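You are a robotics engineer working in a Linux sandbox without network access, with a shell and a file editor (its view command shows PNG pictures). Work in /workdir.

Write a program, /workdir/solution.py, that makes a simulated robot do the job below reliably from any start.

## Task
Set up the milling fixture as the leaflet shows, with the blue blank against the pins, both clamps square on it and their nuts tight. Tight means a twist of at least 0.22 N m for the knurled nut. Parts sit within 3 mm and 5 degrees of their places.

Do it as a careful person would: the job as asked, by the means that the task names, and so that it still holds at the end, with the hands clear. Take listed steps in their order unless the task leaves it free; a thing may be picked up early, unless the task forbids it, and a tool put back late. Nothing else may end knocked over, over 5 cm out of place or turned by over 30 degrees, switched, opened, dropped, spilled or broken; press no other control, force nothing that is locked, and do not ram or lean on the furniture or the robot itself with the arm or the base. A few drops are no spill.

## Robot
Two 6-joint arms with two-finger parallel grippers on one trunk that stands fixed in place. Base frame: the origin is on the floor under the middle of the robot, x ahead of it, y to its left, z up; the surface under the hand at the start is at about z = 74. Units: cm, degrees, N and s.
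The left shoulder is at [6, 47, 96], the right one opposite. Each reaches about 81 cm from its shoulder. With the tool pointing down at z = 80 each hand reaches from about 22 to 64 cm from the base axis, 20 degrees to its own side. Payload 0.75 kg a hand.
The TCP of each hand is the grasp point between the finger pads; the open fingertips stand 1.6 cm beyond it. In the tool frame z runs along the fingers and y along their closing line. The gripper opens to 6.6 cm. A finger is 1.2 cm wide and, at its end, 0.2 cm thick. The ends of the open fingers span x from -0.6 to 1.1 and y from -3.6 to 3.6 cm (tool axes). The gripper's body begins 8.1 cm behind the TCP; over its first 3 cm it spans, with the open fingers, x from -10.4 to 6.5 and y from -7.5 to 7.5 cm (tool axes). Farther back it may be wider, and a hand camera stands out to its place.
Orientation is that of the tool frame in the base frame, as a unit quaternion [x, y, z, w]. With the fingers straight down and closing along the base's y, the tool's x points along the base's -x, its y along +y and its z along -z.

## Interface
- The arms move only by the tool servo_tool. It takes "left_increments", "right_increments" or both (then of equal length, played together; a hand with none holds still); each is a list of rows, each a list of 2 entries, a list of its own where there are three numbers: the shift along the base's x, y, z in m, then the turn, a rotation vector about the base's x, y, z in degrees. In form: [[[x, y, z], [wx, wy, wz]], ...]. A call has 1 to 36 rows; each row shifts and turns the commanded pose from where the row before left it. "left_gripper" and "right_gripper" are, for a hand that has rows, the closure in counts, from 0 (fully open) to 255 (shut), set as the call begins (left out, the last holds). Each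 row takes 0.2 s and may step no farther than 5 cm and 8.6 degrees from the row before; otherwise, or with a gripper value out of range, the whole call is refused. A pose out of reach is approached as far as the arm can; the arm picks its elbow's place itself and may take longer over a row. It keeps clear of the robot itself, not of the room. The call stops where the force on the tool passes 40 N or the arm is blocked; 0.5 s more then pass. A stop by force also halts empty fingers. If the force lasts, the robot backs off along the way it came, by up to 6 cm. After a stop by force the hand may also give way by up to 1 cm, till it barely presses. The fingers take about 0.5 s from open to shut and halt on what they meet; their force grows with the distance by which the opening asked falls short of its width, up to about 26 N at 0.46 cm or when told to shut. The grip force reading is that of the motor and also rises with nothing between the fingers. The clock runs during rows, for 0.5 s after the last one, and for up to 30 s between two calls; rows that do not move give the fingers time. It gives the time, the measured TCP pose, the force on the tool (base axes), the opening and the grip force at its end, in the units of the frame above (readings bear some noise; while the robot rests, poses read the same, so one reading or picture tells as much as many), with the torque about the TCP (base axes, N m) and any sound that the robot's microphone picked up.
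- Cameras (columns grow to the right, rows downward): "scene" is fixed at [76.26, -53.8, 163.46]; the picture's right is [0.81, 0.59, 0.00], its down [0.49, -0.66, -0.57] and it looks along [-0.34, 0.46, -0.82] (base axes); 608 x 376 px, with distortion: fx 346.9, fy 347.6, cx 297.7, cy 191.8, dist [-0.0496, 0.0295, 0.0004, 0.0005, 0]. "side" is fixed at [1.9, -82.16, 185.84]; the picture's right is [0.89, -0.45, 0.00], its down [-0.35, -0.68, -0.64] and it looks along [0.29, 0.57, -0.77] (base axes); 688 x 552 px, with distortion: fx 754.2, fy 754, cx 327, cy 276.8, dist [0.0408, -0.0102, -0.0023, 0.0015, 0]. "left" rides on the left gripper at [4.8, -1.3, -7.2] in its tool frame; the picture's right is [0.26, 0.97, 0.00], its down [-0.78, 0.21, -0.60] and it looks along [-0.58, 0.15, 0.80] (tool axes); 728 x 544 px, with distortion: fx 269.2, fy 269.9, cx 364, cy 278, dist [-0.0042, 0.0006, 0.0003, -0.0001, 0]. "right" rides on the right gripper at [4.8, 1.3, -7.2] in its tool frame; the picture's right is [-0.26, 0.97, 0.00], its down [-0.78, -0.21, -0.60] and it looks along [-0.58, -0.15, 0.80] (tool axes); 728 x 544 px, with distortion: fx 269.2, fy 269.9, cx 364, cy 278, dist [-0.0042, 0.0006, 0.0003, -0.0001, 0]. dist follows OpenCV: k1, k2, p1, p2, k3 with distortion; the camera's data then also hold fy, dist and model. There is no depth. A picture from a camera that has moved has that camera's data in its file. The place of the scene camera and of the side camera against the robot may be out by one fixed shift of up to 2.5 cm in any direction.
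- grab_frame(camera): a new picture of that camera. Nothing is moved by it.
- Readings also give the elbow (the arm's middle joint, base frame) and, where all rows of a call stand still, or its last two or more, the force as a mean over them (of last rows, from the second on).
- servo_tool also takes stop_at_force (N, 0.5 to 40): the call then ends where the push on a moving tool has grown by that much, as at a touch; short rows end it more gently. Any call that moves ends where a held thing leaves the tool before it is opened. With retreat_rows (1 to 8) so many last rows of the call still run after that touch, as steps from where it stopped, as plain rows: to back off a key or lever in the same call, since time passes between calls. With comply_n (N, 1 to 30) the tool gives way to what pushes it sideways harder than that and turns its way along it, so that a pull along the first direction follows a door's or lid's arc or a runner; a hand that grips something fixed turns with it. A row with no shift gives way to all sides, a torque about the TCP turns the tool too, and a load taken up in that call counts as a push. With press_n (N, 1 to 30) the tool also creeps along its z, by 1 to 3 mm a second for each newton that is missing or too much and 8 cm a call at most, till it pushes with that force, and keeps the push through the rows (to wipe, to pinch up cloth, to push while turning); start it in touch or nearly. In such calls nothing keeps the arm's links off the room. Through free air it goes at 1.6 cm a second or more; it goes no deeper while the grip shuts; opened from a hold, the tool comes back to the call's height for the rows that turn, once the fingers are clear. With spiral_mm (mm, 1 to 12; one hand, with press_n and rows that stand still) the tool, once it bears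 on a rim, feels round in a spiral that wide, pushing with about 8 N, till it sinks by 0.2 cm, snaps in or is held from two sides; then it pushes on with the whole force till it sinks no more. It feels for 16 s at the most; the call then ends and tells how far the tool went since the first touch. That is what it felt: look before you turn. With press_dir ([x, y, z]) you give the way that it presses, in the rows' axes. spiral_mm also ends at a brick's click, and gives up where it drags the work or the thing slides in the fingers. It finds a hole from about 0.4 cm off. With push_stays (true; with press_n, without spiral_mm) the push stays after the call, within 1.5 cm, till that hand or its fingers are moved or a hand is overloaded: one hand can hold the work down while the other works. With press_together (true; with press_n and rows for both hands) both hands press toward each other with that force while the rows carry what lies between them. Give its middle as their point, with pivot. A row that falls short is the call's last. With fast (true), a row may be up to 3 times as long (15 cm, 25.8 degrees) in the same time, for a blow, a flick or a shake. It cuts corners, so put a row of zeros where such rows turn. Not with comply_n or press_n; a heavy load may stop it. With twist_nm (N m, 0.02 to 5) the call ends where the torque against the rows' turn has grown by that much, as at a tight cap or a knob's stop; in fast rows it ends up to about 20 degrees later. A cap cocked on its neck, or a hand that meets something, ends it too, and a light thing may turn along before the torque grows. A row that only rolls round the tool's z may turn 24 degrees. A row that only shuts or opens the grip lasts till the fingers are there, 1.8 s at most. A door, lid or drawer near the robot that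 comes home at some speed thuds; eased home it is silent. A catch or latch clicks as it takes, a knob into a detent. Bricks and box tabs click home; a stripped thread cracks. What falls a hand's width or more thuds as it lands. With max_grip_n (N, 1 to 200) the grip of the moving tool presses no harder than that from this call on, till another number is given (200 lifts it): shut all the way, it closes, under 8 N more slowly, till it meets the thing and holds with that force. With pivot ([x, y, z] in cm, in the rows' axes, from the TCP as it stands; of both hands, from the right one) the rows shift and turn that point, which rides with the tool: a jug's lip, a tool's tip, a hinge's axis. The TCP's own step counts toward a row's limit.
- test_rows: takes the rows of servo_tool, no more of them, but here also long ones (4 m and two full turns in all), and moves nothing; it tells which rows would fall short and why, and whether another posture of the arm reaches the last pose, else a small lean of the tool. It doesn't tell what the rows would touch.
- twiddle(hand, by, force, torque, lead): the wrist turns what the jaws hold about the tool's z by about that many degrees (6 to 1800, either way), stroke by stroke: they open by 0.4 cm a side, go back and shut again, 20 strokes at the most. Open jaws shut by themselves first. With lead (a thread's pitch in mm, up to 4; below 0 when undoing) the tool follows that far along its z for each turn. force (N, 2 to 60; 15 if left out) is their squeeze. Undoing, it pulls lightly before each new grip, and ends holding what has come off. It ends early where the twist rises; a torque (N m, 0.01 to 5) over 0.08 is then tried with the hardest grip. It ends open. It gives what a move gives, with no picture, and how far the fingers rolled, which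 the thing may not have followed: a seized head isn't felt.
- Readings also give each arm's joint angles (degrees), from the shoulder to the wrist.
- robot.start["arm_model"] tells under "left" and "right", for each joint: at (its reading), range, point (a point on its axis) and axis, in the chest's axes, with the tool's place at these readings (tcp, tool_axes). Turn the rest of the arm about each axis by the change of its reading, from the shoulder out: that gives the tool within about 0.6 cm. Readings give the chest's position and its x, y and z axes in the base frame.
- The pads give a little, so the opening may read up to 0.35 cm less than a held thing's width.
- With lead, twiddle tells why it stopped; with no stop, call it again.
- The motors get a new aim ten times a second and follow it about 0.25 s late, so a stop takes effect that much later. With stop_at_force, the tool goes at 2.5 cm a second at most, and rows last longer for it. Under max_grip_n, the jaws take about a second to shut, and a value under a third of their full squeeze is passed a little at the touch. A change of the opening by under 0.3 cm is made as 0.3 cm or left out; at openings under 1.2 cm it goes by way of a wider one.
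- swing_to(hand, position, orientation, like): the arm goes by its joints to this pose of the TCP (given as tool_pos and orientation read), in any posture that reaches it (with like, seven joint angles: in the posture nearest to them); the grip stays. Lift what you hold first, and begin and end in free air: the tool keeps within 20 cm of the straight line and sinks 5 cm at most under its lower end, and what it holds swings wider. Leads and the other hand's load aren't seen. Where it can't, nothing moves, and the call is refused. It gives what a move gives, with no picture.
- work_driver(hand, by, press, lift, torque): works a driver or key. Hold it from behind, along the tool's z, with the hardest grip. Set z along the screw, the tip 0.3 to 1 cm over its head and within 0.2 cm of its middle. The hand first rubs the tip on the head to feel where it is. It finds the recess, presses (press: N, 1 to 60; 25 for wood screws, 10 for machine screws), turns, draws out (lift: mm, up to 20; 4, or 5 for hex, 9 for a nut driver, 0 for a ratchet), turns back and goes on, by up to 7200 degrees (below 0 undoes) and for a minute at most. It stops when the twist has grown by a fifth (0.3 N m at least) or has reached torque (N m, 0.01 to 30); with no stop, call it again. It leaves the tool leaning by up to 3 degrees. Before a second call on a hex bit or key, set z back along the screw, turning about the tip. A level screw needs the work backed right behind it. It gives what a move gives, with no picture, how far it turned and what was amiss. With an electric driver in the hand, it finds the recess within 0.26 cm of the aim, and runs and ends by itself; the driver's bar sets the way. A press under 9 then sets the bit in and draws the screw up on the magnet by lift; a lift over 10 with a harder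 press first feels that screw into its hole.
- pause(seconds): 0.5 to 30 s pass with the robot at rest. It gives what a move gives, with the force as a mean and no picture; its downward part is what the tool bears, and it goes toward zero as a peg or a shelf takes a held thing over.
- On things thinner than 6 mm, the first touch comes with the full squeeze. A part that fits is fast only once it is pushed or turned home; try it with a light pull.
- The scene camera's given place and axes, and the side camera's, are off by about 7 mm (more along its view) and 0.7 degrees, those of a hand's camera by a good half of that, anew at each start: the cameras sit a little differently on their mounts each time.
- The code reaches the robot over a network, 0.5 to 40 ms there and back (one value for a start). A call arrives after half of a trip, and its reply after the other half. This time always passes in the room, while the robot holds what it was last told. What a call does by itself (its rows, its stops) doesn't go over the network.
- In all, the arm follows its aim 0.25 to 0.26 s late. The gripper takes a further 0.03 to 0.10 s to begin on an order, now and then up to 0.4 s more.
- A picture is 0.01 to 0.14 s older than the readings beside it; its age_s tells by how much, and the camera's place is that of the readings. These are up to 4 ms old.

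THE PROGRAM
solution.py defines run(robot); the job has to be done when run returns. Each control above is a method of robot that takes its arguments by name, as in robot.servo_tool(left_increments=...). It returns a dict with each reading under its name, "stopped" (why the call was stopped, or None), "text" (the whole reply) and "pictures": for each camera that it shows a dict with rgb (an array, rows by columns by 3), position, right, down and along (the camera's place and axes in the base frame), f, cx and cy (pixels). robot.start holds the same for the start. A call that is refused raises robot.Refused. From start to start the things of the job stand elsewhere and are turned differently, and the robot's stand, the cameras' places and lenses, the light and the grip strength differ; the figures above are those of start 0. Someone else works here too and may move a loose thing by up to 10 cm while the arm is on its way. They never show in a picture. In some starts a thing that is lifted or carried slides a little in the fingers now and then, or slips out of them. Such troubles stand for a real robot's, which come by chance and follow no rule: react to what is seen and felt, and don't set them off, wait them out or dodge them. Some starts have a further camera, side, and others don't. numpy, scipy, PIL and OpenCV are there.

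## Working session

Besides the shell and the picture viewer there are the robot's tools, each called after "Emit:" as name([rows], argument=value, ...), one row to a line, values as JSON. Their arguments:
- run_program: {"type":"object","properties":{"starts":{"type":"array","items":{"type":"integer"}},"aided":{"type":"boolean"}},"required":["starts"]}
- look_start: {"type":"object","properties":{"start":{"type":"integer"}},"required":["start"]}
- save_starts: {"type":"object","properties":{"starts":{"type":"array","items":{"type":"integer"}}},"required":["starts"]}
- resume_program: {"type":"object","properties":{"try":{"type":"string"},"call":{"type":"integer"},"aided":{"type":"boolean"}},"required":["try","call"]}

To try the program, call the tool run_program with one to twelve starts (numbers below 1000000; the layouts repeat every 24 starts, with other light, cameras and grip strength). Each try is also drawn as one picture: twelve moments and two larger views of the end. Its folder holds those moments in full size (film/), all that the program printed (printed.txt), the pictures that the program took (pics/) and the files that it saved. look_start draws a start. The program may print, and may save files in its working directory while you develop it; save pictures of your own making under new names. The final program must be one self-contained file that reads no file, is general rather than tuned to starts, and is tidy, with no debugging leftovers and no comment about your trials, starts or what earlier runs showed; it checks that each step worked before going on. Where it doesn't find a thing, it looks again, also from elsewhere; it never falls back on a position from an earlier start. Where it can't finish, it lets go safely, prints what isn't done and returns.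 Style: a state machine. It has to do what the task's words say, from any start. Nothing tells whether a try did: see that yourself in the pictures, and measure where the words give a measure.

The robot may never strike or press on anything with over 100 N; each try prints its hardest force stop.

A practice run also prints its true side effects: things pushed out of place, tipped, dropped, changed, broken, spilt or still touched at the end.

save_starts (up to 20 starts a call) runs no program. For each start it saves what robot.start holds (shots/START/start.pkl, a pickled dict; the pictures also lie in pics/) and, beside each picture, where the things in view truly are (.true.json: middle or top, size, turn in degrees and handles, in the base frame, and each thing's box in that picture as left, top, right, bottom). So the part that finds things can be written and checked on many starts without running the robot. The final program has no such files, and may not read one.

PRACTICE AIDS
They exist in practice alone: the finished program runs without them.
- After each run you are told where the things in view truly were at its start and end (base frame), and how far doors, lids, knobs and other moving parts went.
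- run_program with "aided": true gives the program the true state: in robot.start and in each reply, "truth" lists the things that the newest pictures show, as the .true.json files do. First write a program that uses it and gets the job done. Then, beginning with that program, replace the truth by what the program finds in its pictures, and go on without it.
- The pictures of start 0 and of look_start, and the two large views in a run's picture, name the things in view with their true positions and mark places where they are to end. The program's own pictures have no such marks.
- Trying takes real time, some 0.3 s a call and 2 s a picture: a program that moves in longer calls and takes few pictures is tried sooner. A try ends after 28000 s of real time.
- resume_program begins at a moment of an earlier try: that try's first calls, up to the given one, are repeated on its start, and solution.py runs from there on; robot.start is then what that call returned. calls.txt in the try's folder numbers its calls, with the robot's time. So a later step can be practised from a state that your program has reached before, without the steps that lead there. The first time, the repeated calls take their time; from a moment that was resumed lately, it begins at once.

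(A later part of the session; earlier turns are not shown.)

View /workdir/runs/061_start177/film.png

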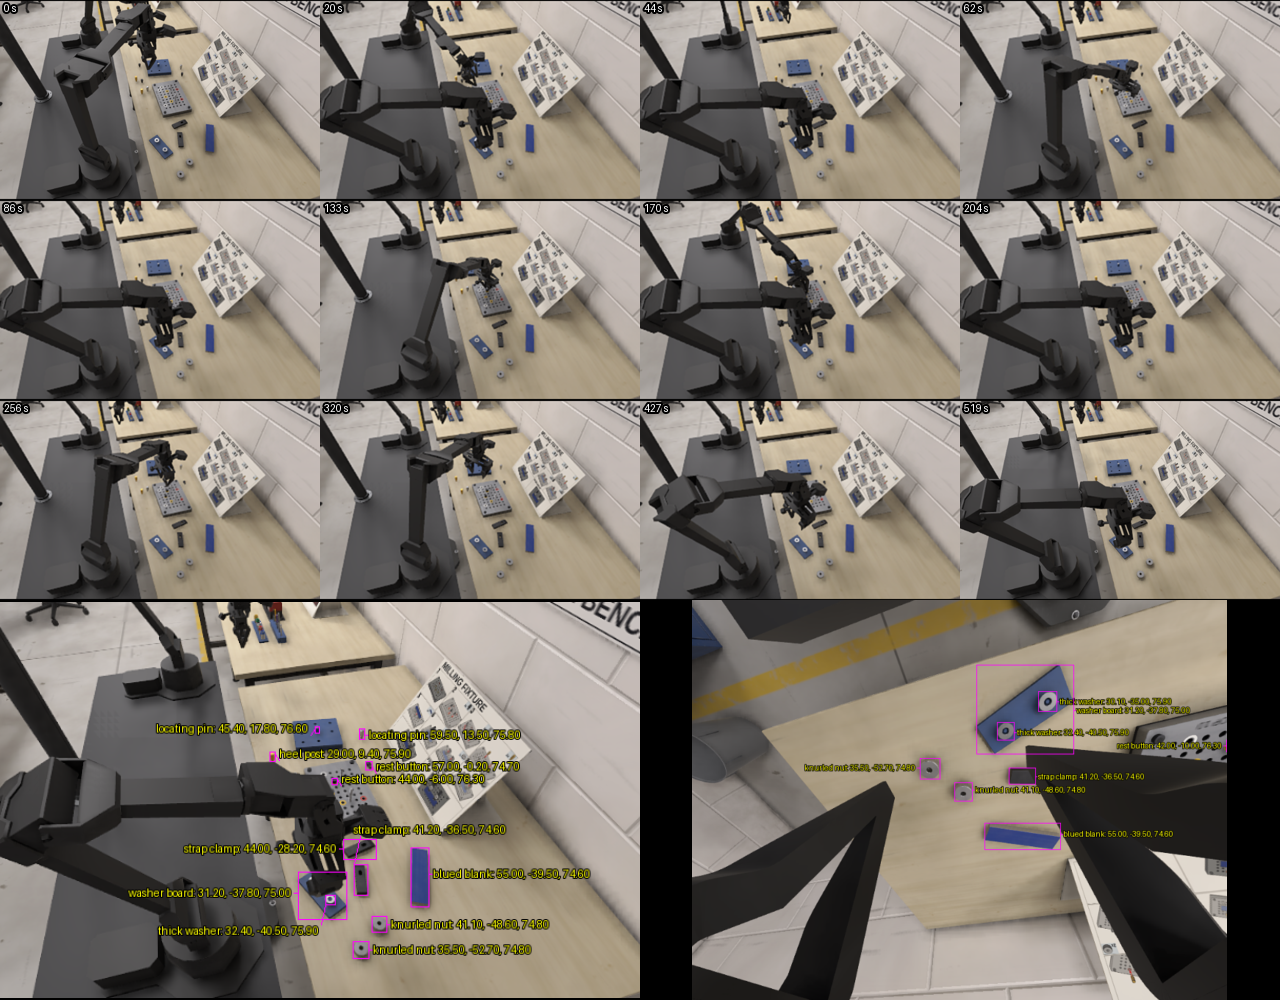

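View /workdir/runs/061_start170/film.png

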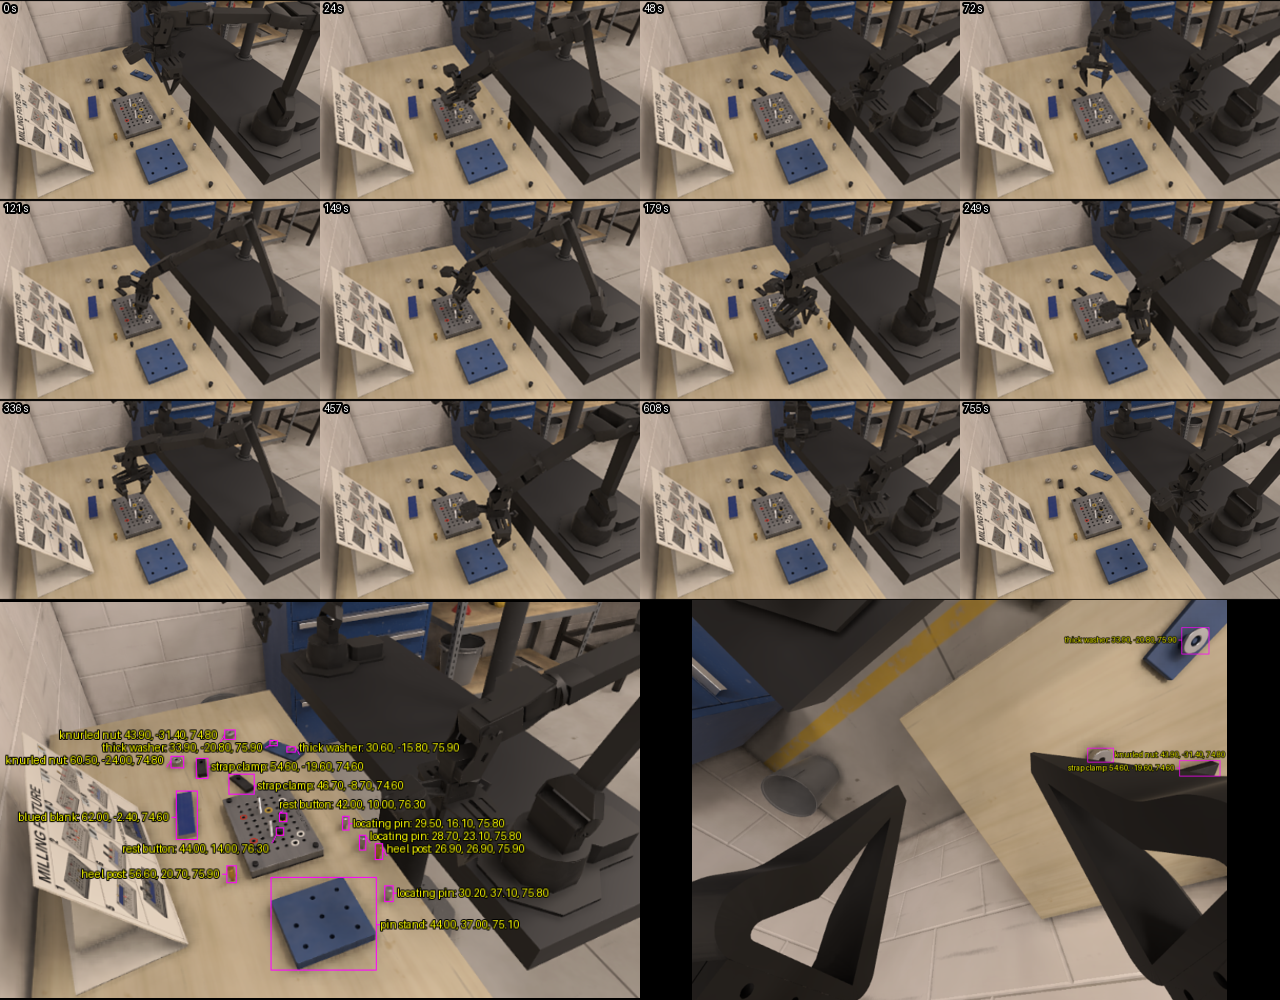

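```bash
cd /workdir; sed -n 1,24p src/50_plan.py; sed -n 130,330p src/50_plan.py; cat src/45_scout.py
```

```text
# ---------------------------------------------------------------- planning

# The gripper keeps clear of the robot's deck on the far side of this plane.
DECK_NORMAL, DECK_DISTANCE = np.array([0.866, 0, 0.5]), 65.0
# The fingers' spare room on each side as they take or leave a part, each with its cost.
TAKING, LEAVING = ((0.7, 0), (0.45, 0.6), (0.3, 1.5)), ((0.55, 0), (0.35, 0.3))
RELAY_COST, TUMBLED_COST = 4.0, 100.0


@dataclass(eq=False)
class Hold:
    """A way to hold a part: its pose in the tool's frame.

    A rough hold, aslant or end to end, only serves to lift a lying peg to a better spot; it gives the span it needs.
    """
    pose: np.ndarray
    cost: float
    lying: bool = False
    span: float = 0.0


@dataclass
class Carry:
            tools = [tool for tool in tools if abs(tool[2, 1]) < 0.1 and lean_of(tool) < 52 * DEG]
            best, width = (np.inf, None, None), WIDTHS[self.kind]
            for cost, tool in sorted(((self.effort(arm, tool), tool) for tool in tools), key=lambda pair: pair[0]):
                if cost < best[0] and arm.solve(shifted(tool, 4 * UP), 3 * DEG) is not None:
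                    for spare, extra in self.spares:
                        opening = (hold.span or width) + 2 * spare
                        if cost + extra < best[0]:
                            total = cost + extra + crowding(self.around, self.bench, tool, opening, width - 0.15)
                            best = min(best, (total, tool, opening), key=lambda way: way[0])
            self.found[arm, hold] = best
        return self.found[arm, hold]


def ranked(stance, arms):
    """Each arm and hold that is possible in a stance, the cheapest first."""
    ways = [(stance.best(arm, hold)[0] + hold.cost, arm, hold) for arm in arms for hold in holds_of(stance.kind)]
    return sorted([way for way in ways if way[0] < np.inf], key=lambda way: way[0])


def cheapest(ways, stance):
    """The way that is best when it also has to serve in another stance."""
    best = (np.inf, None, None)
    for cost, arm, hold in ways:
        if cost < best[0]:
            best = min(best, (cost + stance.best(arm, hold)[0], arm, hold), key=lambda way: way[0])
    return best


def central_spots(world, arms):
    """Spots on the bench, those that suit both arms first."""
    spots = [spot for spot in level_grid([42, 0, world.bench], 18, 31, 0.4).reshape(-1, 3) if world.margin(spot) > 4]
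    return sorted(spots, key=lambda spot: max(np.linalg.norm(spot - arm.shoulder) for arm in arms))


def free_poses(world, part, arms, rest):
    """The poses in which a part has room to rest in one way, at a few central spots."""
    round_top = part.kind not in PERIODS and abs(rest[2, 2]) > 0.9
    turns = np.arange(0, 1 if round_top else 180 if part.kind == "blank" else 360, 22.5) * DEG
    used, free, apart = [], [], 7 if tumbled(part.kind, part.pose) else 3
    for spot in central_spots(world, arms):
        if len(used) < 10 and all(np.linalg.norm(spot - other) > apart for other in used):
            around = Surroundings(world.bodies(part), spot, 12)
            poses = [frame(spot, rot_z(turn)) @ rest for turn in turns]
            poses = [pose for pose in poses if around.gap(part.shape, pose) > 1.5
                     and min(map(world.margin, carry(pose, part.shape.corners))) > 1.5]
            free += poses
            used += [spot] if poses else []
    return free


def relay_places(world, part, arms):
    """Free places that suit both arms, each with the cost of leaving the part there."""
    places = []
    if part.kind in PEGS:
        places = [(0, in_hole(world.plate, hole)) for hole in np.flatnonzero((RINGS == "-") & (HOLES[:, 0] < -2))]
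        places = [(cost, place) for cost, place in places if not world.occupied(Thing(part.kind, place.pose))
                  and np.linalg.norm(place.pose[:3, 3] - part.pose[:3, 3]) > 1]
        if is_upright(part.pose):
            return places
    ways = rests(part.kind)[-1:] + (tumbled_rests(part.kind) if tumbled(part.kind, part.pose) else [])
    for rank, (rest, *_) in enumerate(ways):
        cost = 2 * (part.kind in PEGS) + TUMBLED_COST * min(rank, 2)
        places += [(cost, Place(pose)) for pose in free_poses(world, part, arms, rest)]
    return places


def ways_on(kind, pose, arms, lasts):
    """The ways worth trying after a relay: the last ones to the goal, or those that turn a tumbled part a step on."""
    if not tumbled(kind, pose):
        return [way for way in lasts if way[2].lying != is_upright(pose)][:12]
    halfway = tumbled_rests(kind)[0][0]
    after = np.eye(4) if pose[2, :3] @ halfway[2, :3] > 0.9 else halfway
    holds = [hold for hold in holds_of(kind) if lean_of(after @ inverse(hold.pose)) < 46 * DEG]
    return [(hold.cost, arm, hold) for hold in holds for arm in arms]


def plan_carry(world, arms, part, goal, held=None, direct=True):
    """The next carry on the best way to the goal: straight there, or to a place where the part is taken anew.

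    For a part that is in a hand already, held gives the arm and the hold.
    """
    start = Stance(world, part, part.pose, TAKING)
    end = Stance(world, part, shifted(goal.pose, goal.release * UP), LEAVING)
    firsts = [(0, *held)] if held else ranked(start, arms)
    best, arm, hold = cheapest(firsts if direct and not tumbled(part.kind, part.pose) else [], end)
    choice = (arm, hold, goal, end)
    if firsts and best > RELAY_COST + firsts[0][0]:
        lasts = ranked(end, arms)
        for extra, place in relay_places(world, part, arms):
            if RELAY_COST + extra > best:
                break
            middle = Stance(world, part, place.pose, TAKING)
            cost, arm, hold = cheapest(firsts[:20], middle)
            cost += RELAY_COST + extra
            if cost < best:
                onward = cheapest(ways_on(part.kind, place.pose, arms, lasts), middle)[0]
                cost += onward if onward < np.inf else 30 if place.entry else 60
            if cost < best:
                best, choice = cost, (arm, hold, place, middle)
    if best == np.inf:
        return None
    arm, hold, place, stance = choice
    return Carry(best, arm, hold, *start.best(arm, hold)[1:], place, *stance.best(arm, hold)[1:])


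@dataclass
class Drag:
    """A level stroke with the shut fingertips pressed on a part, and where it should leave the part."""
    cost: float
    arm: Arm
    start: np.ndarray
    stroke: np.ndarray
    result: np.ndarray


def slid(part, point, stroke):
    """The poses through which a flat part trails when a point of it is moved."""
    poses, count = [part.pose], int(np.linalg.norm(stroke) / 0.7) + 1
    for _ in range(count):
        middle = carry(poses[-1], part.shape.middle)
        across = np.cross(UP, carry(poses[-1], point) - middle)
        turn = across @ stroke / count / (part.shape.radius ** 2 + across @ across)
        poses.append(moved(poses[-1], np.r_[stroke / count - turn * across, turn * UP], middle))
    return poses


def drag_start(world, arm, around, contact, stroke):
    """The cost and the tool's pose for shut fingertips on a point, clear for a stroke."""
    best = (np.inf, None)
    for lean in (0, 15, 25, 32, 37, 42):
        tool = tool_frame(contact, arm.bearing(contact), lean * DEG)
        tool = shifted(tool, contact - carry(tool, FINGERTIP + [0.5 if lean else 0, 0, 0.3]))
        poses = [shifted(tool, share * stroke) for share in (-0.05, 0.5, 1)]
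        cost = np.mean([strain(arm, pose) for pose in poses])
        if cost < best[0]:
            cost += np.mean([crowding(around, world.bench, pose, 0) for pose in poses])
            best = min(best, (cost, tool), key=lambda way: way[0])
    return best


def plan_drag(world, arms, part):
    """A drag that brings a far or hemmed-in blank or clamp to where it can be picked up; or None."""
    arm = min(arms, key=lambda arm: np.linalg.norm(arm.shoulder - part.middle))
    inward = unit((arm.shoulder - part.middle) * [1, 1, 0])
    around = Surroundings(world.bodies(part), part.middle)
    points = box([0], (-6.2, 0, 6.2), [0.6]) if part.kind == "blank" else box((1.4, 4.3), [0], [0.6])
    top = carry(part.pose, part.shape.corners)[:, 2].max()
    least, best = min(0.5, around.gap(part.shape, shifted(part.pose, 0.1 * UP))), None
    for point, swerve, length in itertools.product(points, (0, 35, -35, 70, -70), (3, 6, 9)):
        stroke = rot_z(swerve * DEG) @ inward * length
        cost, start = drag_start(world, arm, around, np.r_[carry(part.pose, point)[:2], top], stroke)
        if cost + 0.15 * length >= (best.cost if best else np.inf):
            continue
        poses = slid(part, point, stroke)
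        gap = min(around.gap(part.shape, shifted(pose, 0.1 * UP)) for pose in poses[1:])
        if gap >= least and min(map(world.margin, carry(poses[-1], part.shape.corners))) > 3:
            picks = ranked(Stance(world, part, poses[-1], TAKING), [arm])
            cost += picks[0][0] if picks else 20 - length * np.cos(swerve * DEG)
            cost += 0.15 * length + 2 * max(0, 1.5 - gap)
            if best is None or cost < best.cost:
                best = Drag(cost, arm, start, stroke, poses[-1])
    return best

# ---------------------------------------------------------------- looking round

BENCH = 74.0
# Place, heading and lean of the left hand; the right one mirrors them.
PARKED = ((28, 46, 97), 0, 0)
LOOKOUTS = (((38, 10, 94), -35, 6), ((30, 8, 94), -50, 0), ((29, 27, 95), -15, 0), ((44, 27, 95), -25, 15),
            ((46, 38, 95), -45, 0), ((46, 46, 95), 0, 15), ((30, 38, 95), -20, 0), PARKED)
PLATE_VIEWS = ((0, 0), (55, 5), (35, 30), (0, 40), (-35, 30), (-55, 5), (0, -20))


def posted(arm, post, swivel=0):
    (x, y, z), heading, lean = post
    side = np.sign(arm.shoulder[1])
    return tool_frame([x, side * y, z], side * (heading + swivel) * DEG, lean * DEG)


def view_pose(arm, target, distance, heading, lean, lowest):
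    """A pose in reach, near the wished one, from which the camera sees a point clear of the fingers; or None."""
    sight = np.array([-np.sin(20 * DEG), 0, np.cos(20 * DEG)])
    changes = itertools.product(range(-30, 41, 5), range(0, 22, 2))
    for tilt, back in sorted(changes, key=lambda change: abs(change[0]) / 5 + change[1] / 2):
        tool = tool_frame((0, 0, 0), heading, lean + tilt * DEG)
        tool = shifted(tool, target - carry(tool, arm.mount[:3, 3] + (distance + back) * sight))
        if tool[2, 3] > lowest and arm.solve(tool, -4 * DEG) is not None:
            return tool
    return None


def calibrate(arm, survey):
    """Look at the plate from many sides; gives the pictures."""
    views = []
    for post in LOOKOUTS:
        arm.swing(posted(arm, post))
        views.append(arm.look())
        if survey.add(views[-1]):
            break
    else:
        raise Trouble(f"the {arm.side} hand's camera does not find the plate")
    survey.solve()
    for heading, lean in PLATE_VIEWS:
        centre = survey.plate[:3, 3]
        tool = view_pose(arm, centre, 20, arm.bearing(centre) + heading * DEG, lean * DEG, BENCH + 12)
        if tool is not None:
            arm.swing(tool)
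            views.append(arm.look())
            if survey.add(views[-1]):
                survey.solve()
    return views


def scan(arm, posts, swivel=0):
    views = []
    for post in posts:
        arm.swing(posted(arm, post, swivel), **arm.opened(FULL_OPENING))
        views.append(arm.look())
    return views
```

```bash
cd /workdir; cat src/40_world.py; grep -n "^def \|^class " src/42_find.py; grep -l "lying\|far" dev/t5*.py dev/t6*.py
```

```text
# ---------------------------------------------------------------- the world as known

PEGS = ("button", "pin", "post")
HEIGHTS = {"button": 2.6, "pin": 3.6, "post": 3.8, "blank": 1.2, "clamp": 1.2, "washer": 0.4, "nut": 1.7}
WIDTHS = {"button": 1.4, "pin": 1.4, "post": 1.4, "blank": 3.8, "clamp": 2.4, "washer": 2.2, "nut": 3.0}
MASSES = {"blank": 0.5, "clamp": 0.17, "nut": 0.07}
PERIODS = {"blank": np.pi, "clamp": 2 * np.pi}
CLAMP_SEAT, WASHER_SEAT, NUT_SEAT, STUD_HEIGHT = 2.4, 3.6, 4.0, 4.9


@dataclass(eq=False)
class Thing:
    kind: str
    pose: np.ndarray

    @property
    def shape(self):
        return SHAPES[self.kind]

    @property
    def middle(self):
        return carry(self.pose, self.shape.middle)


def overlap(one, other):
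    """Whether two things would take up the same room; a shank in a hole or a ring on a stud does not count."""
    def within(a, b):
        corners = a.shape.corners[a.shape.corners[:, 2] > (SHANK - 0.1 if a.kind in PEGS else -9)]
        core = carry(a.pose, corners.mean(axis=0) + 0.6 * (corners - corners.mean(axis=0)))
        return (b.shape.distance(carry(inverse(b.pose), core)) < 0).any()

    return "stud" not in (one.kind, other.kind) and (within(one, other) or within(other, one))


@dataclass(eq=False)
class Place:
    """Where a part is to rest; so far above that it meets the rim of a hole or stud, and so far it is let go."""
    pose: np.ndarray
    entry: float = 0.0
    release: float = 0.0
    hole: int = -1


def on_axis(part, place, share=0.7):
    return np.linalg.norm((part.pose - place.pose)[:2, 3]) < 0.3 * share


def sits(part, place, share=0.57):
    """Whether a part rests in a place, within a share of the 3 mm and 5 degrees that the job allows."""
    off = inverse(place.pose) @ part.pose
    turn = wrap(np.arctan2(off[1, 0], off[0, 0]), PERIODS[part.kind]) if part.kind in PERIODS else 0
    return on_axis(part, place, share) and abs(off[2, 3]) < 0.25 and abs(turn) < 5 * DEG * share


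def in_hole(plate, hole):
    return Place(plate @ frame(HOLES[hole] - SHANK * UP), SHANK, 0.35, hole)


def leaflet_steps(plate):
    """The kinds of part in the leaflet's order, each with its place."""
    steps = [(kind, in_hole(plate, hole))
             for kind, holes in zip(PEGS, (BUTTON_HOLES, PIN_HOLES, POST_HOLES)) for hole in holes]
    steps.append(("blank", Place(plate @ frame([-2.4, -0.2, 1.2]))))
    for kind, height, release in (("clamp", CLAMP_SEAT, 0.0), ("washer", WASHER_SEAT, 0.62), ("nut", NUT_SEAT, 0.5)):
        steps += [(kind, Place(plate @ frame(HOLES[hole] + height * UP), STUD_HEIGHT - height, release))
                  for hole in STUD_HOLES]
    return steps


class World:
    """The bench and the things on it."""

    def __init__(self, plate):
        self.plate, self.bench = plate, plate[2, 3] - PLATE_HEIGHT
        self.things = [Thing("plate", plate), *[Thing("stud", plate @ frame(HOLES[hole])) for hole in STUD_HOLES]]
        self.outline = None
        self.upset = set()  # the kinds of which a part has been lost, and may have tumbled

    def margin(self, point):
        """How far within the bench's edge a point lies."""
        return cv2.pointPolygonTest(self.outline, (float(point[0]), float(point[1])), True)

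    def occupied(self, thing):
        return any(overlap(thing, other) for other in self.things)

    def bodies(self, *left_out):
        return [(thing.shape, thing.pose) for thing in self.things if thing not in left_out]

    def of_kind(self, *kinds):
        return [thing for thing in self.things if thing.kind in kinds]


class Surroundings:
    """The bodies near one place, ready for many questions about clearance."""

    def __init__(self, bodies, place, reach=26):
        near = [(shape, pose) for shape, pose in bodies if shape.distance(carry(inverse(pose), place)) < reach]
        self.points = np.vstack([np.zeros((0, 3)), *[carry(pose, shape.skin) for shape, pose in near]])
        self.large = [(shape, inverse(pose)) for shape, pose in near if shape.radius > 3]

    def gap(self, shape, pose):
        local = carry(inverse(pose), self.points)
        low, high = shape.corners.min(axis=0) - 2, shape.corners.max(axis=0) + 2
        local = local[np.all((local > low) & (local < high), axis=1)]
        corners = carry(pose, shape.corners)
        gaps = [other.distance(carry(back, corners)).min() for other, back in self.large]
        return min(2.0, shape.distance(local).min(initial=2.0), *gaps)

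    def hand_gap(self, tool, *openings):
        """The least gap of the fingers at some openings, or that of the palm less a margin."""
        fingers = [finger for opening in openings for finger in fingers_at(tool, opening)]
        return min(self.gap(PALM, tool) - 0.3, *[self.gap(*finger) for finger in fingers])
19:def ramp(values, low, high):
23:def wood_colour(views, bench):
29:def colour_classes(view):
43:def uncovered(view, bodies):
54:def colour_at(views, masks, points, colour):
65:def rests(kind):
80:def tumbled_rests(kind):
90:def stencil(shape, pose, height):
102:def best_views(views, thing, bodies, count=4):
109:def is_upright(pose):
113:def tumbled(kind, pose):
117:def fit_resting(thing, views, bodies, shift, turn, rise=0.3):
126:def fit_placed(part, place, views, bodies):
136:def fit_cocked(part, place, views, bodies):
145:def find_placed(world, part, place, views):
161:def fit_held(shape, pose, view, bodies):
179:def guesses_on_bench(world, views, masks, kind, centre, half):
201:def guesses_in_seats(world, views, kind):
218:def confirmed(world, views, kind, guesses):
236:def find(world, views, kind, centre, half):
246:def blemishes(view, base, others):
256:def find_on_top(world, views, kind, base):
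272:def bench_outline(world, views):
dev/t52.py
dev/t59.py
dev/t61.py
dev/t66.py
```

```bash
cd /workdir; cat src/42_find.py; for f in dev/t68.py dev/t69.py; do echo "## $f"; cat $f; done
```

```text
# ---------------------------------------------------------------- finding things

WOOD, NOT_WOOD, STEEL, DARK, BRASS, BLUE = range(6)
COLOURS = {"leaflet": NOT_WOOD, "stand": BLUE, "board": BLUE, "blank": BLUE, "clamp": DARK, "nut": STEEL,
           "washer": STEEL, "post": BRASS, "button": DARK, "pin": STEEL}
COUNTS = {"leaflet": 1, "stand": 1, "board": 1, "blank": 1, "clamp": 2, "nut": 2, "washer": 2, "post": 2,
          "button": 3, "pin": 3}
STAND_HOLES = box((-4.5, 0, 4.5), (-5, 0, 5), [2.2])
BOARD_SEATS = box((-3, 3), [0], [1.7])
TOPS = {"plate": (*PLATE_HALF, 0.0), "stand": (7, 7.5, 2.2)}
LEAFLET_FOOT = Shape().solid(box((0, 4), (-21, 21), (0, 1)))
# The turns from upright by which a part may come to lie; the first is the way from which a hand can right it.
TUMBLES = {"nut": ((0, 90, 0), (180, 0, 0)), "clamp": ((0, 90, 0), (180, 0, 0), (90, 0, 0), (-90, 0, 0))}
PER_CM = 3
SEEN, FAINT = 0.36, 0.24  # the support at which an outline counts by itself, and with other signs of the thing


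def ramp(values, low, high):
    return np.clip((values - low) / (high - low), 0, 1)


def wood_colour(views, bench):
    """The bench's colour as one camera sees it."""
    grid = level_grid([52, 0, bench], 22, 52, 0.5).reshape(-1, 3)
    return np.median(np.vstack([view.sample(view.rgb, grid[in_sight(view, grid, [])], 0) for view in views]), axis=0)


def colour_classes(view):
    """Per class of colour, how well each pixel fits it."""
    if view.colours is None:
        tone = np.log((cv2.GaussianBlur(view.rgb.astype(np.float32), (0, 0), 0.7) + 8) / np.float32(view.arm.wood + 8))
        light, cold = tone.mean(axis=2), tone[..., 2] - tone[..., 0]
        blue, brass = ramp(cold, 0.35, 0.55), ramp(cold, -0.2, -0.4)
        dark = np.maximum(ramp(light, -0.35, -0.65) * ramp(cold, 0.04, 0.12), ramp(light, -0.9, -1.15))
        dark *= 1 - blue - brass
        steel = ramp(cold, 0.05, 0.14) * (1 - blue) * ramp(light, -0.75, -0.45)
        other = np.minimum(blue + brass + dark + steel, 1)
        view.colours = [np.uint8(255 * fit) for fit in (1 - other, other, steel, dark, brass, blue)]
    return view.colours


def uncovered(view, bodies):
    """A mask of the pixels that show neither the fingers nor the given bodies."""
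    mask = np.full(view.rgb.shape[:2], 255, np.uint8)
    for shape, pose in [*view.fingers, *bodies]:
        points = carry(pose, np.vstack([shape.corners, shape.points]))
        points = points[unit(points - view.eye) @ view.pose[:3, 2] > 0.2]
        if len(points) > 2:
            cv2.fillConvexPoly(mask, cv2.convexHull(np.int32(view.project(points))), 0)
    return cv2.erode(mask, np.ones((5, 5), np.uint8))


def colour_at(views, masks, points, colour):
    """How well points fit a class of colour, over the pictures that show them; the nearer ones count more."""
    total, weights = np.zeros((2,) + points.shape[:-1], np.float32)
    for view, mask in zip(views, masks):
        seen = sample(np.dstack([colour_classes(view)[colour], mask]), view.project(points), 0) / np.float32(255)
        weight = seen[..., 1] * (30 ** 2 / ((points - view.eye) ** 2).sum(axis=-1)) ** 2
        total += weight * seen[..., 0]
        weights += weight
    return total / (weights + 0.003), weights / (weights + 0.003)


def rests(kind):
    """The ways a thing lies on a level: its pose there, the height at which it shows best, its distinct turns."""
    shape = SHAPES[kind]
    if kind == "leaflet":
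        return [(np.eye(4), 0.2, np.arange(-21, 22, 3) * DEG)]
    period = {"stand": 180, "board": 180, "blank": 180, "clamp": 360}.get(kind, 0)
    turns = np.arange(0, period + 1e-6, 6 if period == 180 else 12)[:-1 if period else None] * DEG
    height = {**HEIGHTS, "board": 0.8, "stand": 2.2, "clamp": 0.8}[kind]
    ways = [(frame(-shape.middle * [1, 1, 0]), height, turns)]
    if kind in PEGS:
        lying = frame([0, 0, HEAD_RADIUS], rot_y(np.pi / 2)) @ frame(-shape.middle)
        ways.append((lying, 1.0, np.arange(0, 360, 15) * DEG))
    return ways


def tumbled_rests(kind):
    """The further ways in which a part may lie after a fall, in the form of its usual rests."""
    shape, ways = SHAPES[kind], []
    for turn in TUMBLES.get(kind, ()):
        pose = frame(rotation=rot(np.multiply(turn, DEG))) @ frame(-shape.middle)
        half = -carry(pose, shape.corners)[:, 2].min()
        ways.append((shifted(pose, half * UP), half + 0.2, np.arange(0, 360, 12) * DEG))
    return ways


def stencil(shape, pose, height):
    """Weights that add up to one within a shape's section, and to minus one in a band round it."""
    half = (np.ceil((np.abs(carry(pose, shape.corners)[:, :2]).max() + 2) * PER_CM) + 0.5) / PER_CM
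    grid = level_grid([0.5 / PER_CM, 0.5 / PER_CM, height - 0.1], half - 1e-6, half - 1e-6, PER_CM)
    local = carry(inverse(pose), grid)
    gap = shape.distance(local)
    inside, band = gap < -0.05, (gap > 0.3) & (gap < 1.0 + 0.02 * shape.radius)
    if shape is LEAFLET_FOOT:
        band &= local[..., 0] < 2
    return np.float32(inside / inside.sum()), np.float32(band / band.sum())


def best_views(views, thing, bodies, count=4):
    """The pictures that show most of a thing from nearest."""
    spots = carry(thing.pose, thing.shape.points[::len(thing.shape.points) // 8])
    worth = [in_sight(view, spots, bodies).mean() / np.linalg.norm(view.eye - thing.middle) for view in views]
    return [views[i] for i in np.argsort(worth)[::-1][:count] if worth[i] > 0]


def is_upright(pose):
    return pose[2, 2] > 0.9


def tumbled(kind, pose):
    return kind in TUMBLES and not is_upright(pose)


def fit_resting(thing, views, bodies, shift, turn, rise=0.3):
    """Fit a thing that rests on a level, within so much of where it is thought to be; gives the support."""
    if abs(thing.pose[2, 2]) > 0.9 and thing.kind in (*PEGS, "washer", "nut"):
        turn = 0.0
    coarse, fine = level_freedoms(shift, turn, rise), level_freedoms(0.4, min(turn, 0.1), rise)
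    thing.pose, support = fit_shape(thing.shape, thing.pose, views, coarse, fine, bodies)
    return support


def fit_placed(part, place, views, bodies):
    """Fit a part where it was put; one in a hole or on a stud can only ride up. Gives the support."""
    if not place.release:
        part.pose = place.pose
        return fit_resting(part, views, bodies, 0.7, 0.8 / part.shape.radius, 0)
    coarse, fine = level_freedoms(0, 0, 0.6), level_freedoms(0.03, 0, 0.2)
    part.pose, support = fit_shape(part.shape, shifted(place.pose, 0.4 * UP), views, coarse, fine, bodies)
    return support


def fit_cocked(part, place, views, bodies):
    """Fit a part that may stand askew in its hole's mouth or hang on its stud's end; gives the support."""
    mouth = place.pose[:3, 3] + place.entry * UP
    poses = [frame(mouth, rot(tilt)) @ frame(-0.3 * UP) for tilt in box(*[np.arange(-30, 31, 6) * DEG] * 2, [0])]
    start = max(poses, key=lambda pose: support_of(traces_of(part.shape, pose, views, bodies)))
    part.pose, support = refine(part.shape, start, views, np.diag([0.05, 0.05, 0.1, 0.1, 0.1, 0])[:5], bodies)
    return support


def find_placed(world, part, place, views):
    """Whether a part is where it was put, straight or askew; a faint outline will do where it covers a hole."""
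    if any(place.hole in measure_holes(view, world.plate, view.pose)[0] for view in views):
        return False
    bodies, askew = world.bodies(part), Thing(part.kind, place.pose)
    least = FAINT / np.sqrt(len(views)) if place.hole >= 0 else SEEN
    support = fit_placed(part, place, views, bodies)
    if support > SEEN or (support > least and sits(part, place)):
        return True
    if len(views) == 1 or not place.release:
        return False
    other = fit_cocked(askew, place, views, bodies)
    part.pose = askew.pose if other > support else part.pose
    return max(support, other) > least


def fit_held(shape, pose, view, bodies):
    """Fit a part between the fingers; the farther it would have slid or turned, the clearer that has to show."""
    axes, pinch = np.kron(np.eye(2), view.tool[:3, :3].T), carry(view.tool, FINGERTIP)
    sliding = axes[[0, 2, 4]] * np.array([0.4, 0.4, 9 * DEG])[:, None]
    seating = axes * np.array([0.3, 0.06, 0.3, 1 * DEG, 5 * DEG, 1 * DEG])[:, None]

    def fit(start, span, doubt):
        found, support = fit_shape(shape, start, [view], span * sliding, seating, bodies, pinch)
        return support - doubt - (shape.distance(carry(inverse(found), pinch)) > 0.5), found, support

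    fits = [fit(pose, 0.3, 0.0), fit(pose, 1, 0.04)]
    if max(support for *_, support in fits) < 0.38:
        for turn in np.arange(-80, 81, 20) * DEG:
            start = search(shape, moved(pose, turn * axes[4], pinch), [view], sliding * [[4], [4], [1]], bodies, pinch)
            fits.append(fit(start, 1, 0.15 if turn else 0.1))
    return max(fits, key=lambda fit: fit[0])[1:]


def guesses_on_bench(world, views, masks, kind, centre, half):
    """Poses on the bench at which the colours suggest a thing, each with a score."""
    shape, guesses = LEAFLET_FOOT if kind == "leaflet" else SHAPES[kind], []
    for rest, height, turns in rests(kind) + (tumbled_rests(kind) if kind in world.upset else []):
        grid = level_grid([*centre[:2], world.bench + height], *half, PER_CM)
        fit, known = colour_at(views, masks, grid, COLOURS[kind])
        scores = []
        for turn in turns:
            inside, band = stencil(shape, frame(rotation=rot_z(turn)) @ rest, height)
            within, seen, beside = (cv2.filter2D(image, -1, weights, borderType=cv2.BORDER_CONSTANT)
                                    for image, weights in ((fit, inside), (known, inside), (fit, band)))
            scores.append(within / np.maximum(seen, 0.6) - beside)
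        best = np.max(scores, axis=0)
        peaks = (best == cv2.dilate(best, np.ones((7, 7)))) & (best > 0.25)
        peaks = zip(best[peaks], turns[np.argmax(scores, axis=0)[peaks]], grid[peaks] - height * UP)
        peaks = sorted([peak for peak in peaks if world.margin(peak[2]) > 0.3], key=lambda peak: -peak[0])
        for score, turn, spot in peaks[:3 + 2 * COUNTS[kind]]:
            ends = (0, np.pi) if kind == "clamp" or not is_upright(rest) else (0,)
            guesses += [(score - 0.1 * tumbled(kind, rest), frame(spot, rot_z(turn + end)) @ rest) for end in ends]
    return guesses


def guesses_in_seats(world, views, kind):
    """The holes and seats at which the colours suggest a thing, each with a score."""
    if kind in PEGS:
        seats = [carry(stand.pose, STAND_HOLES) for stand in world.of_kind("stand")]
        seats = np.vstack([*seats, carry(world.plate, np.delete(HOLES, STUD_HOLES, axis=0))]) - SHANK * UP
    elif kind == "washer":
        seats = [carry(board.pose, BOARD_SEATS) for board in world.of_kind("board")]
        seats = np.vstack([*seats, carry(world.plate, HOLES[list(STUD_HOLES)] + WASHER_SEAT * UP)])
    elif kind == "nut":
        seats = np.vstack([carry(world.plate, HOLES[list(STUD_HOLES)] + (NUT_SEAT + ride) * UP) for ride in (0.1, 0.7)])
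    else:
        return []
    tops = seats[:, None] + circle(0.4 if kind in PEGS else 0.8, HEIGHTS[kind], 6)
    fit = colour_at(views, [uncovered(view, []) for view in views], tops, COLOURS[kind])[0].mean(axis=1)
    return [(0.7 * score, frame(seat)) for score, seat in zip(fit, seats) if score > 0.6]


def confirmed(world, views, kind, guesses):
    """The things that the edges bear out, the surest first; a guess is a merit, a pose and how far off it may be."""
    bodies, rated, found = world.bodies(), [], []
    for merit, pose, shift in guesses:
        thing = Thing(kind, pose)
        if not world.occupied(thing):
            nearest = best_views(views, thing, bodies)
            if kind == "leaflet":
                fit_resting(thing, nearest, bodies, 3.0, 0.06)
            support = fit_resting(thing, nearest, bodies, shift, min(0.2, 0.8 / thing.shape.radius))
            if support > 0.2 and support + merit > 0.66:
                rated.append((support + merit, thing))
    for _, thing in sorted(rated, key=lambda pair: -pair[0]):
        if not any(overlap(thing, other) for other in found):
            found.append(thing)
    return found


def find(world, views, kind, centre, half):
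    """Things of a kind in a region that the world does not know yet."""
    masks, shift = [uncovered(view, world.bodies()) for view in views], 0.5 if SHAPES[kind].radius < 3 else 0.9
    guesses = [(*guess, shift) for guess in guesses_on_bench(world, views, masks, kind, centre, half)]
    guesses += [(*guess, 0.15) for guess in guesses_in_seats(world, views, kind)]
    pale = 0.09 if COLOURS[kind] in (STEEL, NOT_WOOD) else 0.0
    return confirmed(world, views, kind, [(0.4 * score + pale, pose, shift) for score, pose, shift in guesses
                                          if np.all(np.abs(pose[:3, 3] - centre)[:2] < half)])


def blemishes(view, base, others):
    """Per pixel that should show the top of a thing, how clearly it differs from that top's usual colour."""
    *half, height = TOPS[base.kind]
    top = Shape().block(*[(0.3 - size, size - 0.3) for size in half], (height - 0.1, height))
    bare = (uncovered(view, others) > 0) & (uncovered(view, [(top, base.pose)]) == 0)
    tone = np.log(view.rgb.astype(np.float32) + 8)
    usual = np.median(tone[bare], axis=0) if bare.any() else 0
    return np.float32(bare * ramp(np.abs(tone - usual).max(axis=2), 0.15, 0.35))


def find_on_top(world, views, kind, base):
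    """Things of a kind that lie on the plate or the stand; colour tells little there, so all poses are tried."""
    shape, (rest, _, turns), (*half, height), guesses = SHAPES[kind], rests(kind)[-1], TOPS[base.kind], []
    odd = [blemishes(view, base, world.bodies(base)) for view in views]
    core = shape.middle + 0.8 * (shape.skin - shape.middle)
    freedoms = level_freedoms(1.4, turns[1] / 2 if len(turns) > 1 else 0)
    rings = carry(world.plate, HOLES[RINGS != "-"])
    for x, y, turn in itertools.product(*[np.arange(1.4 - size, size, 2.8) for size in half], turns):
        pose = search(shape, base.pose @ frame([x, y, height], rot_z(turn)) @ rest, views, freedoms)
        if kind != "washer" or np.linalg.norm(rings - pose[:3, 3], axis=1).min() > 0.5:
            share = np.mean([view.sample(image, carry(pose, core), 0) for view, image in zip(views, odd)])
            guesses.append((0.14 + 0.4 * share, pose, 0.3))
    guesses.sort(key=lambda guess: -guess[0] - support_of(traces_of(shape, guess[1], views, ())))
    return confirmed(world, views, kind, guesses[:30])


def bench_outline(world, views):
    """The corners of the wood round the plate."""
    grid = level_grid([55, 0, world.bench], 40, 62, 1)
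    wood, known = colour_at(views, [uncovered(view, []) for view in views], grid, WOOD)
    near_plate = np.all(np.abs(carry(inverse(world.plate), grid))[..., :2] < PLATE_HALF + 6, axis=-1)
    solid = cv2.morphologyEx(np.uint8((wood > 0.6) & (known > 0.5)), cv2.MORPH_OPEN, np.ones((3, 3)))
    labels = cv2.connectedComponents(solid, connectivity=4)[1]
    ours = np.isin(labels, labels[near_plate & (labels > 0)])
    return cv2.convexHull(np.float32(grid[ours][:, :2]))
## dev/t68.py
# MC: rake planning
import sys,re,glob; sys.path.insert(0,'/workdir/dev')
from ld import *
D=sum([pickle.load(open(f'/tmp/mc{k}.pkl','rb')) for k in (0,1)],[]); k=int(sys.argv[1])
def desc(T): return f"h{np.arctan2(-T[0,1],T[1,1])/DEG:.0f} l{np.arctan2(-T[2,0],-T[2,2])/DEG:.0f}"
for run,i,pose,c in [d for d in D if d[3]==np.inf][k::2]:
    job=S.load(open(sorted(glob.glob(f'/workdir/runs/{run}/state_*.pkz'))[0],'rb').read()); W=job.world; peg=W.things[i]; peg.pose=pose
    for t,(kind,pl) in zip([t for t in W.things if t.kind=='button' and t is not peg],job.steps): t.pose=pl.pose
    arm=min(job.arms,key=lambda a:np.linalg.norm(a.shoulder-peg.middle)); dist=np.linalg.norm((arm.shoulder-peg.middle)[:2]); t0=time.time(); out=[]
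    for r in range(7):
        if ranked(Stance(W,peg,peg.pose,TAKING),job.arms): out.append('PICKABLE'); break
        clamp=min(W.of_kind('clamp'),key=lambda c:np.linalg.norm(c.middle-[30,0,75]))
        sw=plan_sweep(W,job.arms,peg,clamp)
        if not sw: out.append('no sweep'); break
        p=plan_carry(W,job.arms,clamp,sw)
        if not p: out.append('no carry'); break
        out.append(f'{p.arm.side[0]} {p.cost:.0f} {desc(p.pick)}>{desc(p.drop)}'+(f' SWEEP {np.linalg.norm(sw.stroke):.0f}' if p.place is sw else f' {p.place.pose[:2,3].round()}'))
        if p.place is sw: peg.pose=shifted(peg.pose,sw.stroke-0.6*unit(sw.stroke))
        else: clamp.pose=p.place.pose
    print(run,f'{dist:.0f}',f'{time.time()-t0:.0f}s',' | '.join(out),flush=True)
## dev/t69.py
import sys,re,glob; sys.path.insert(0,'/workdir/dev')
from ld import *
best=[]
u,v=np.meshgrid(np.linspace(0,1,900),np.linspace(0,1,640)); P=np.stack([14.1*(1-v),21-42*u,0.3+26.4*(1-v)],-1)
for run in ['053_start106','053_start107','053_start115','053_start110']:
    job=S.load(open(sorted(glob.glob(f'/workdir/runs/{run}/state_*.pkz'))[0],'rb').read()); L=job.world.of_kind('leaflet')[0]; F=frames(run)
    for n in F:
        w=view_at(job,F,n); pts=carry(L.pose,P[::64,::90].reshape(-1,3)); seen=in_sight(w,pts,[]).mean()
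        best.append((-seen**2/np.linalg.norm(w.eye-L.middle),run,n,w,L.pose))
best.sort(key=lambda b:b[0]); print([b[:3] for b in best[:4]])
ims=[]
for _,run,n,w,pose in best[:2]:
    px=np.float32(w.project(carry(pose,P))); ims.append(cv2.remap(w.rgb,px[...,0],px[...,1],cv2.INTER_CUBIC))
sheet(ims,2)
```

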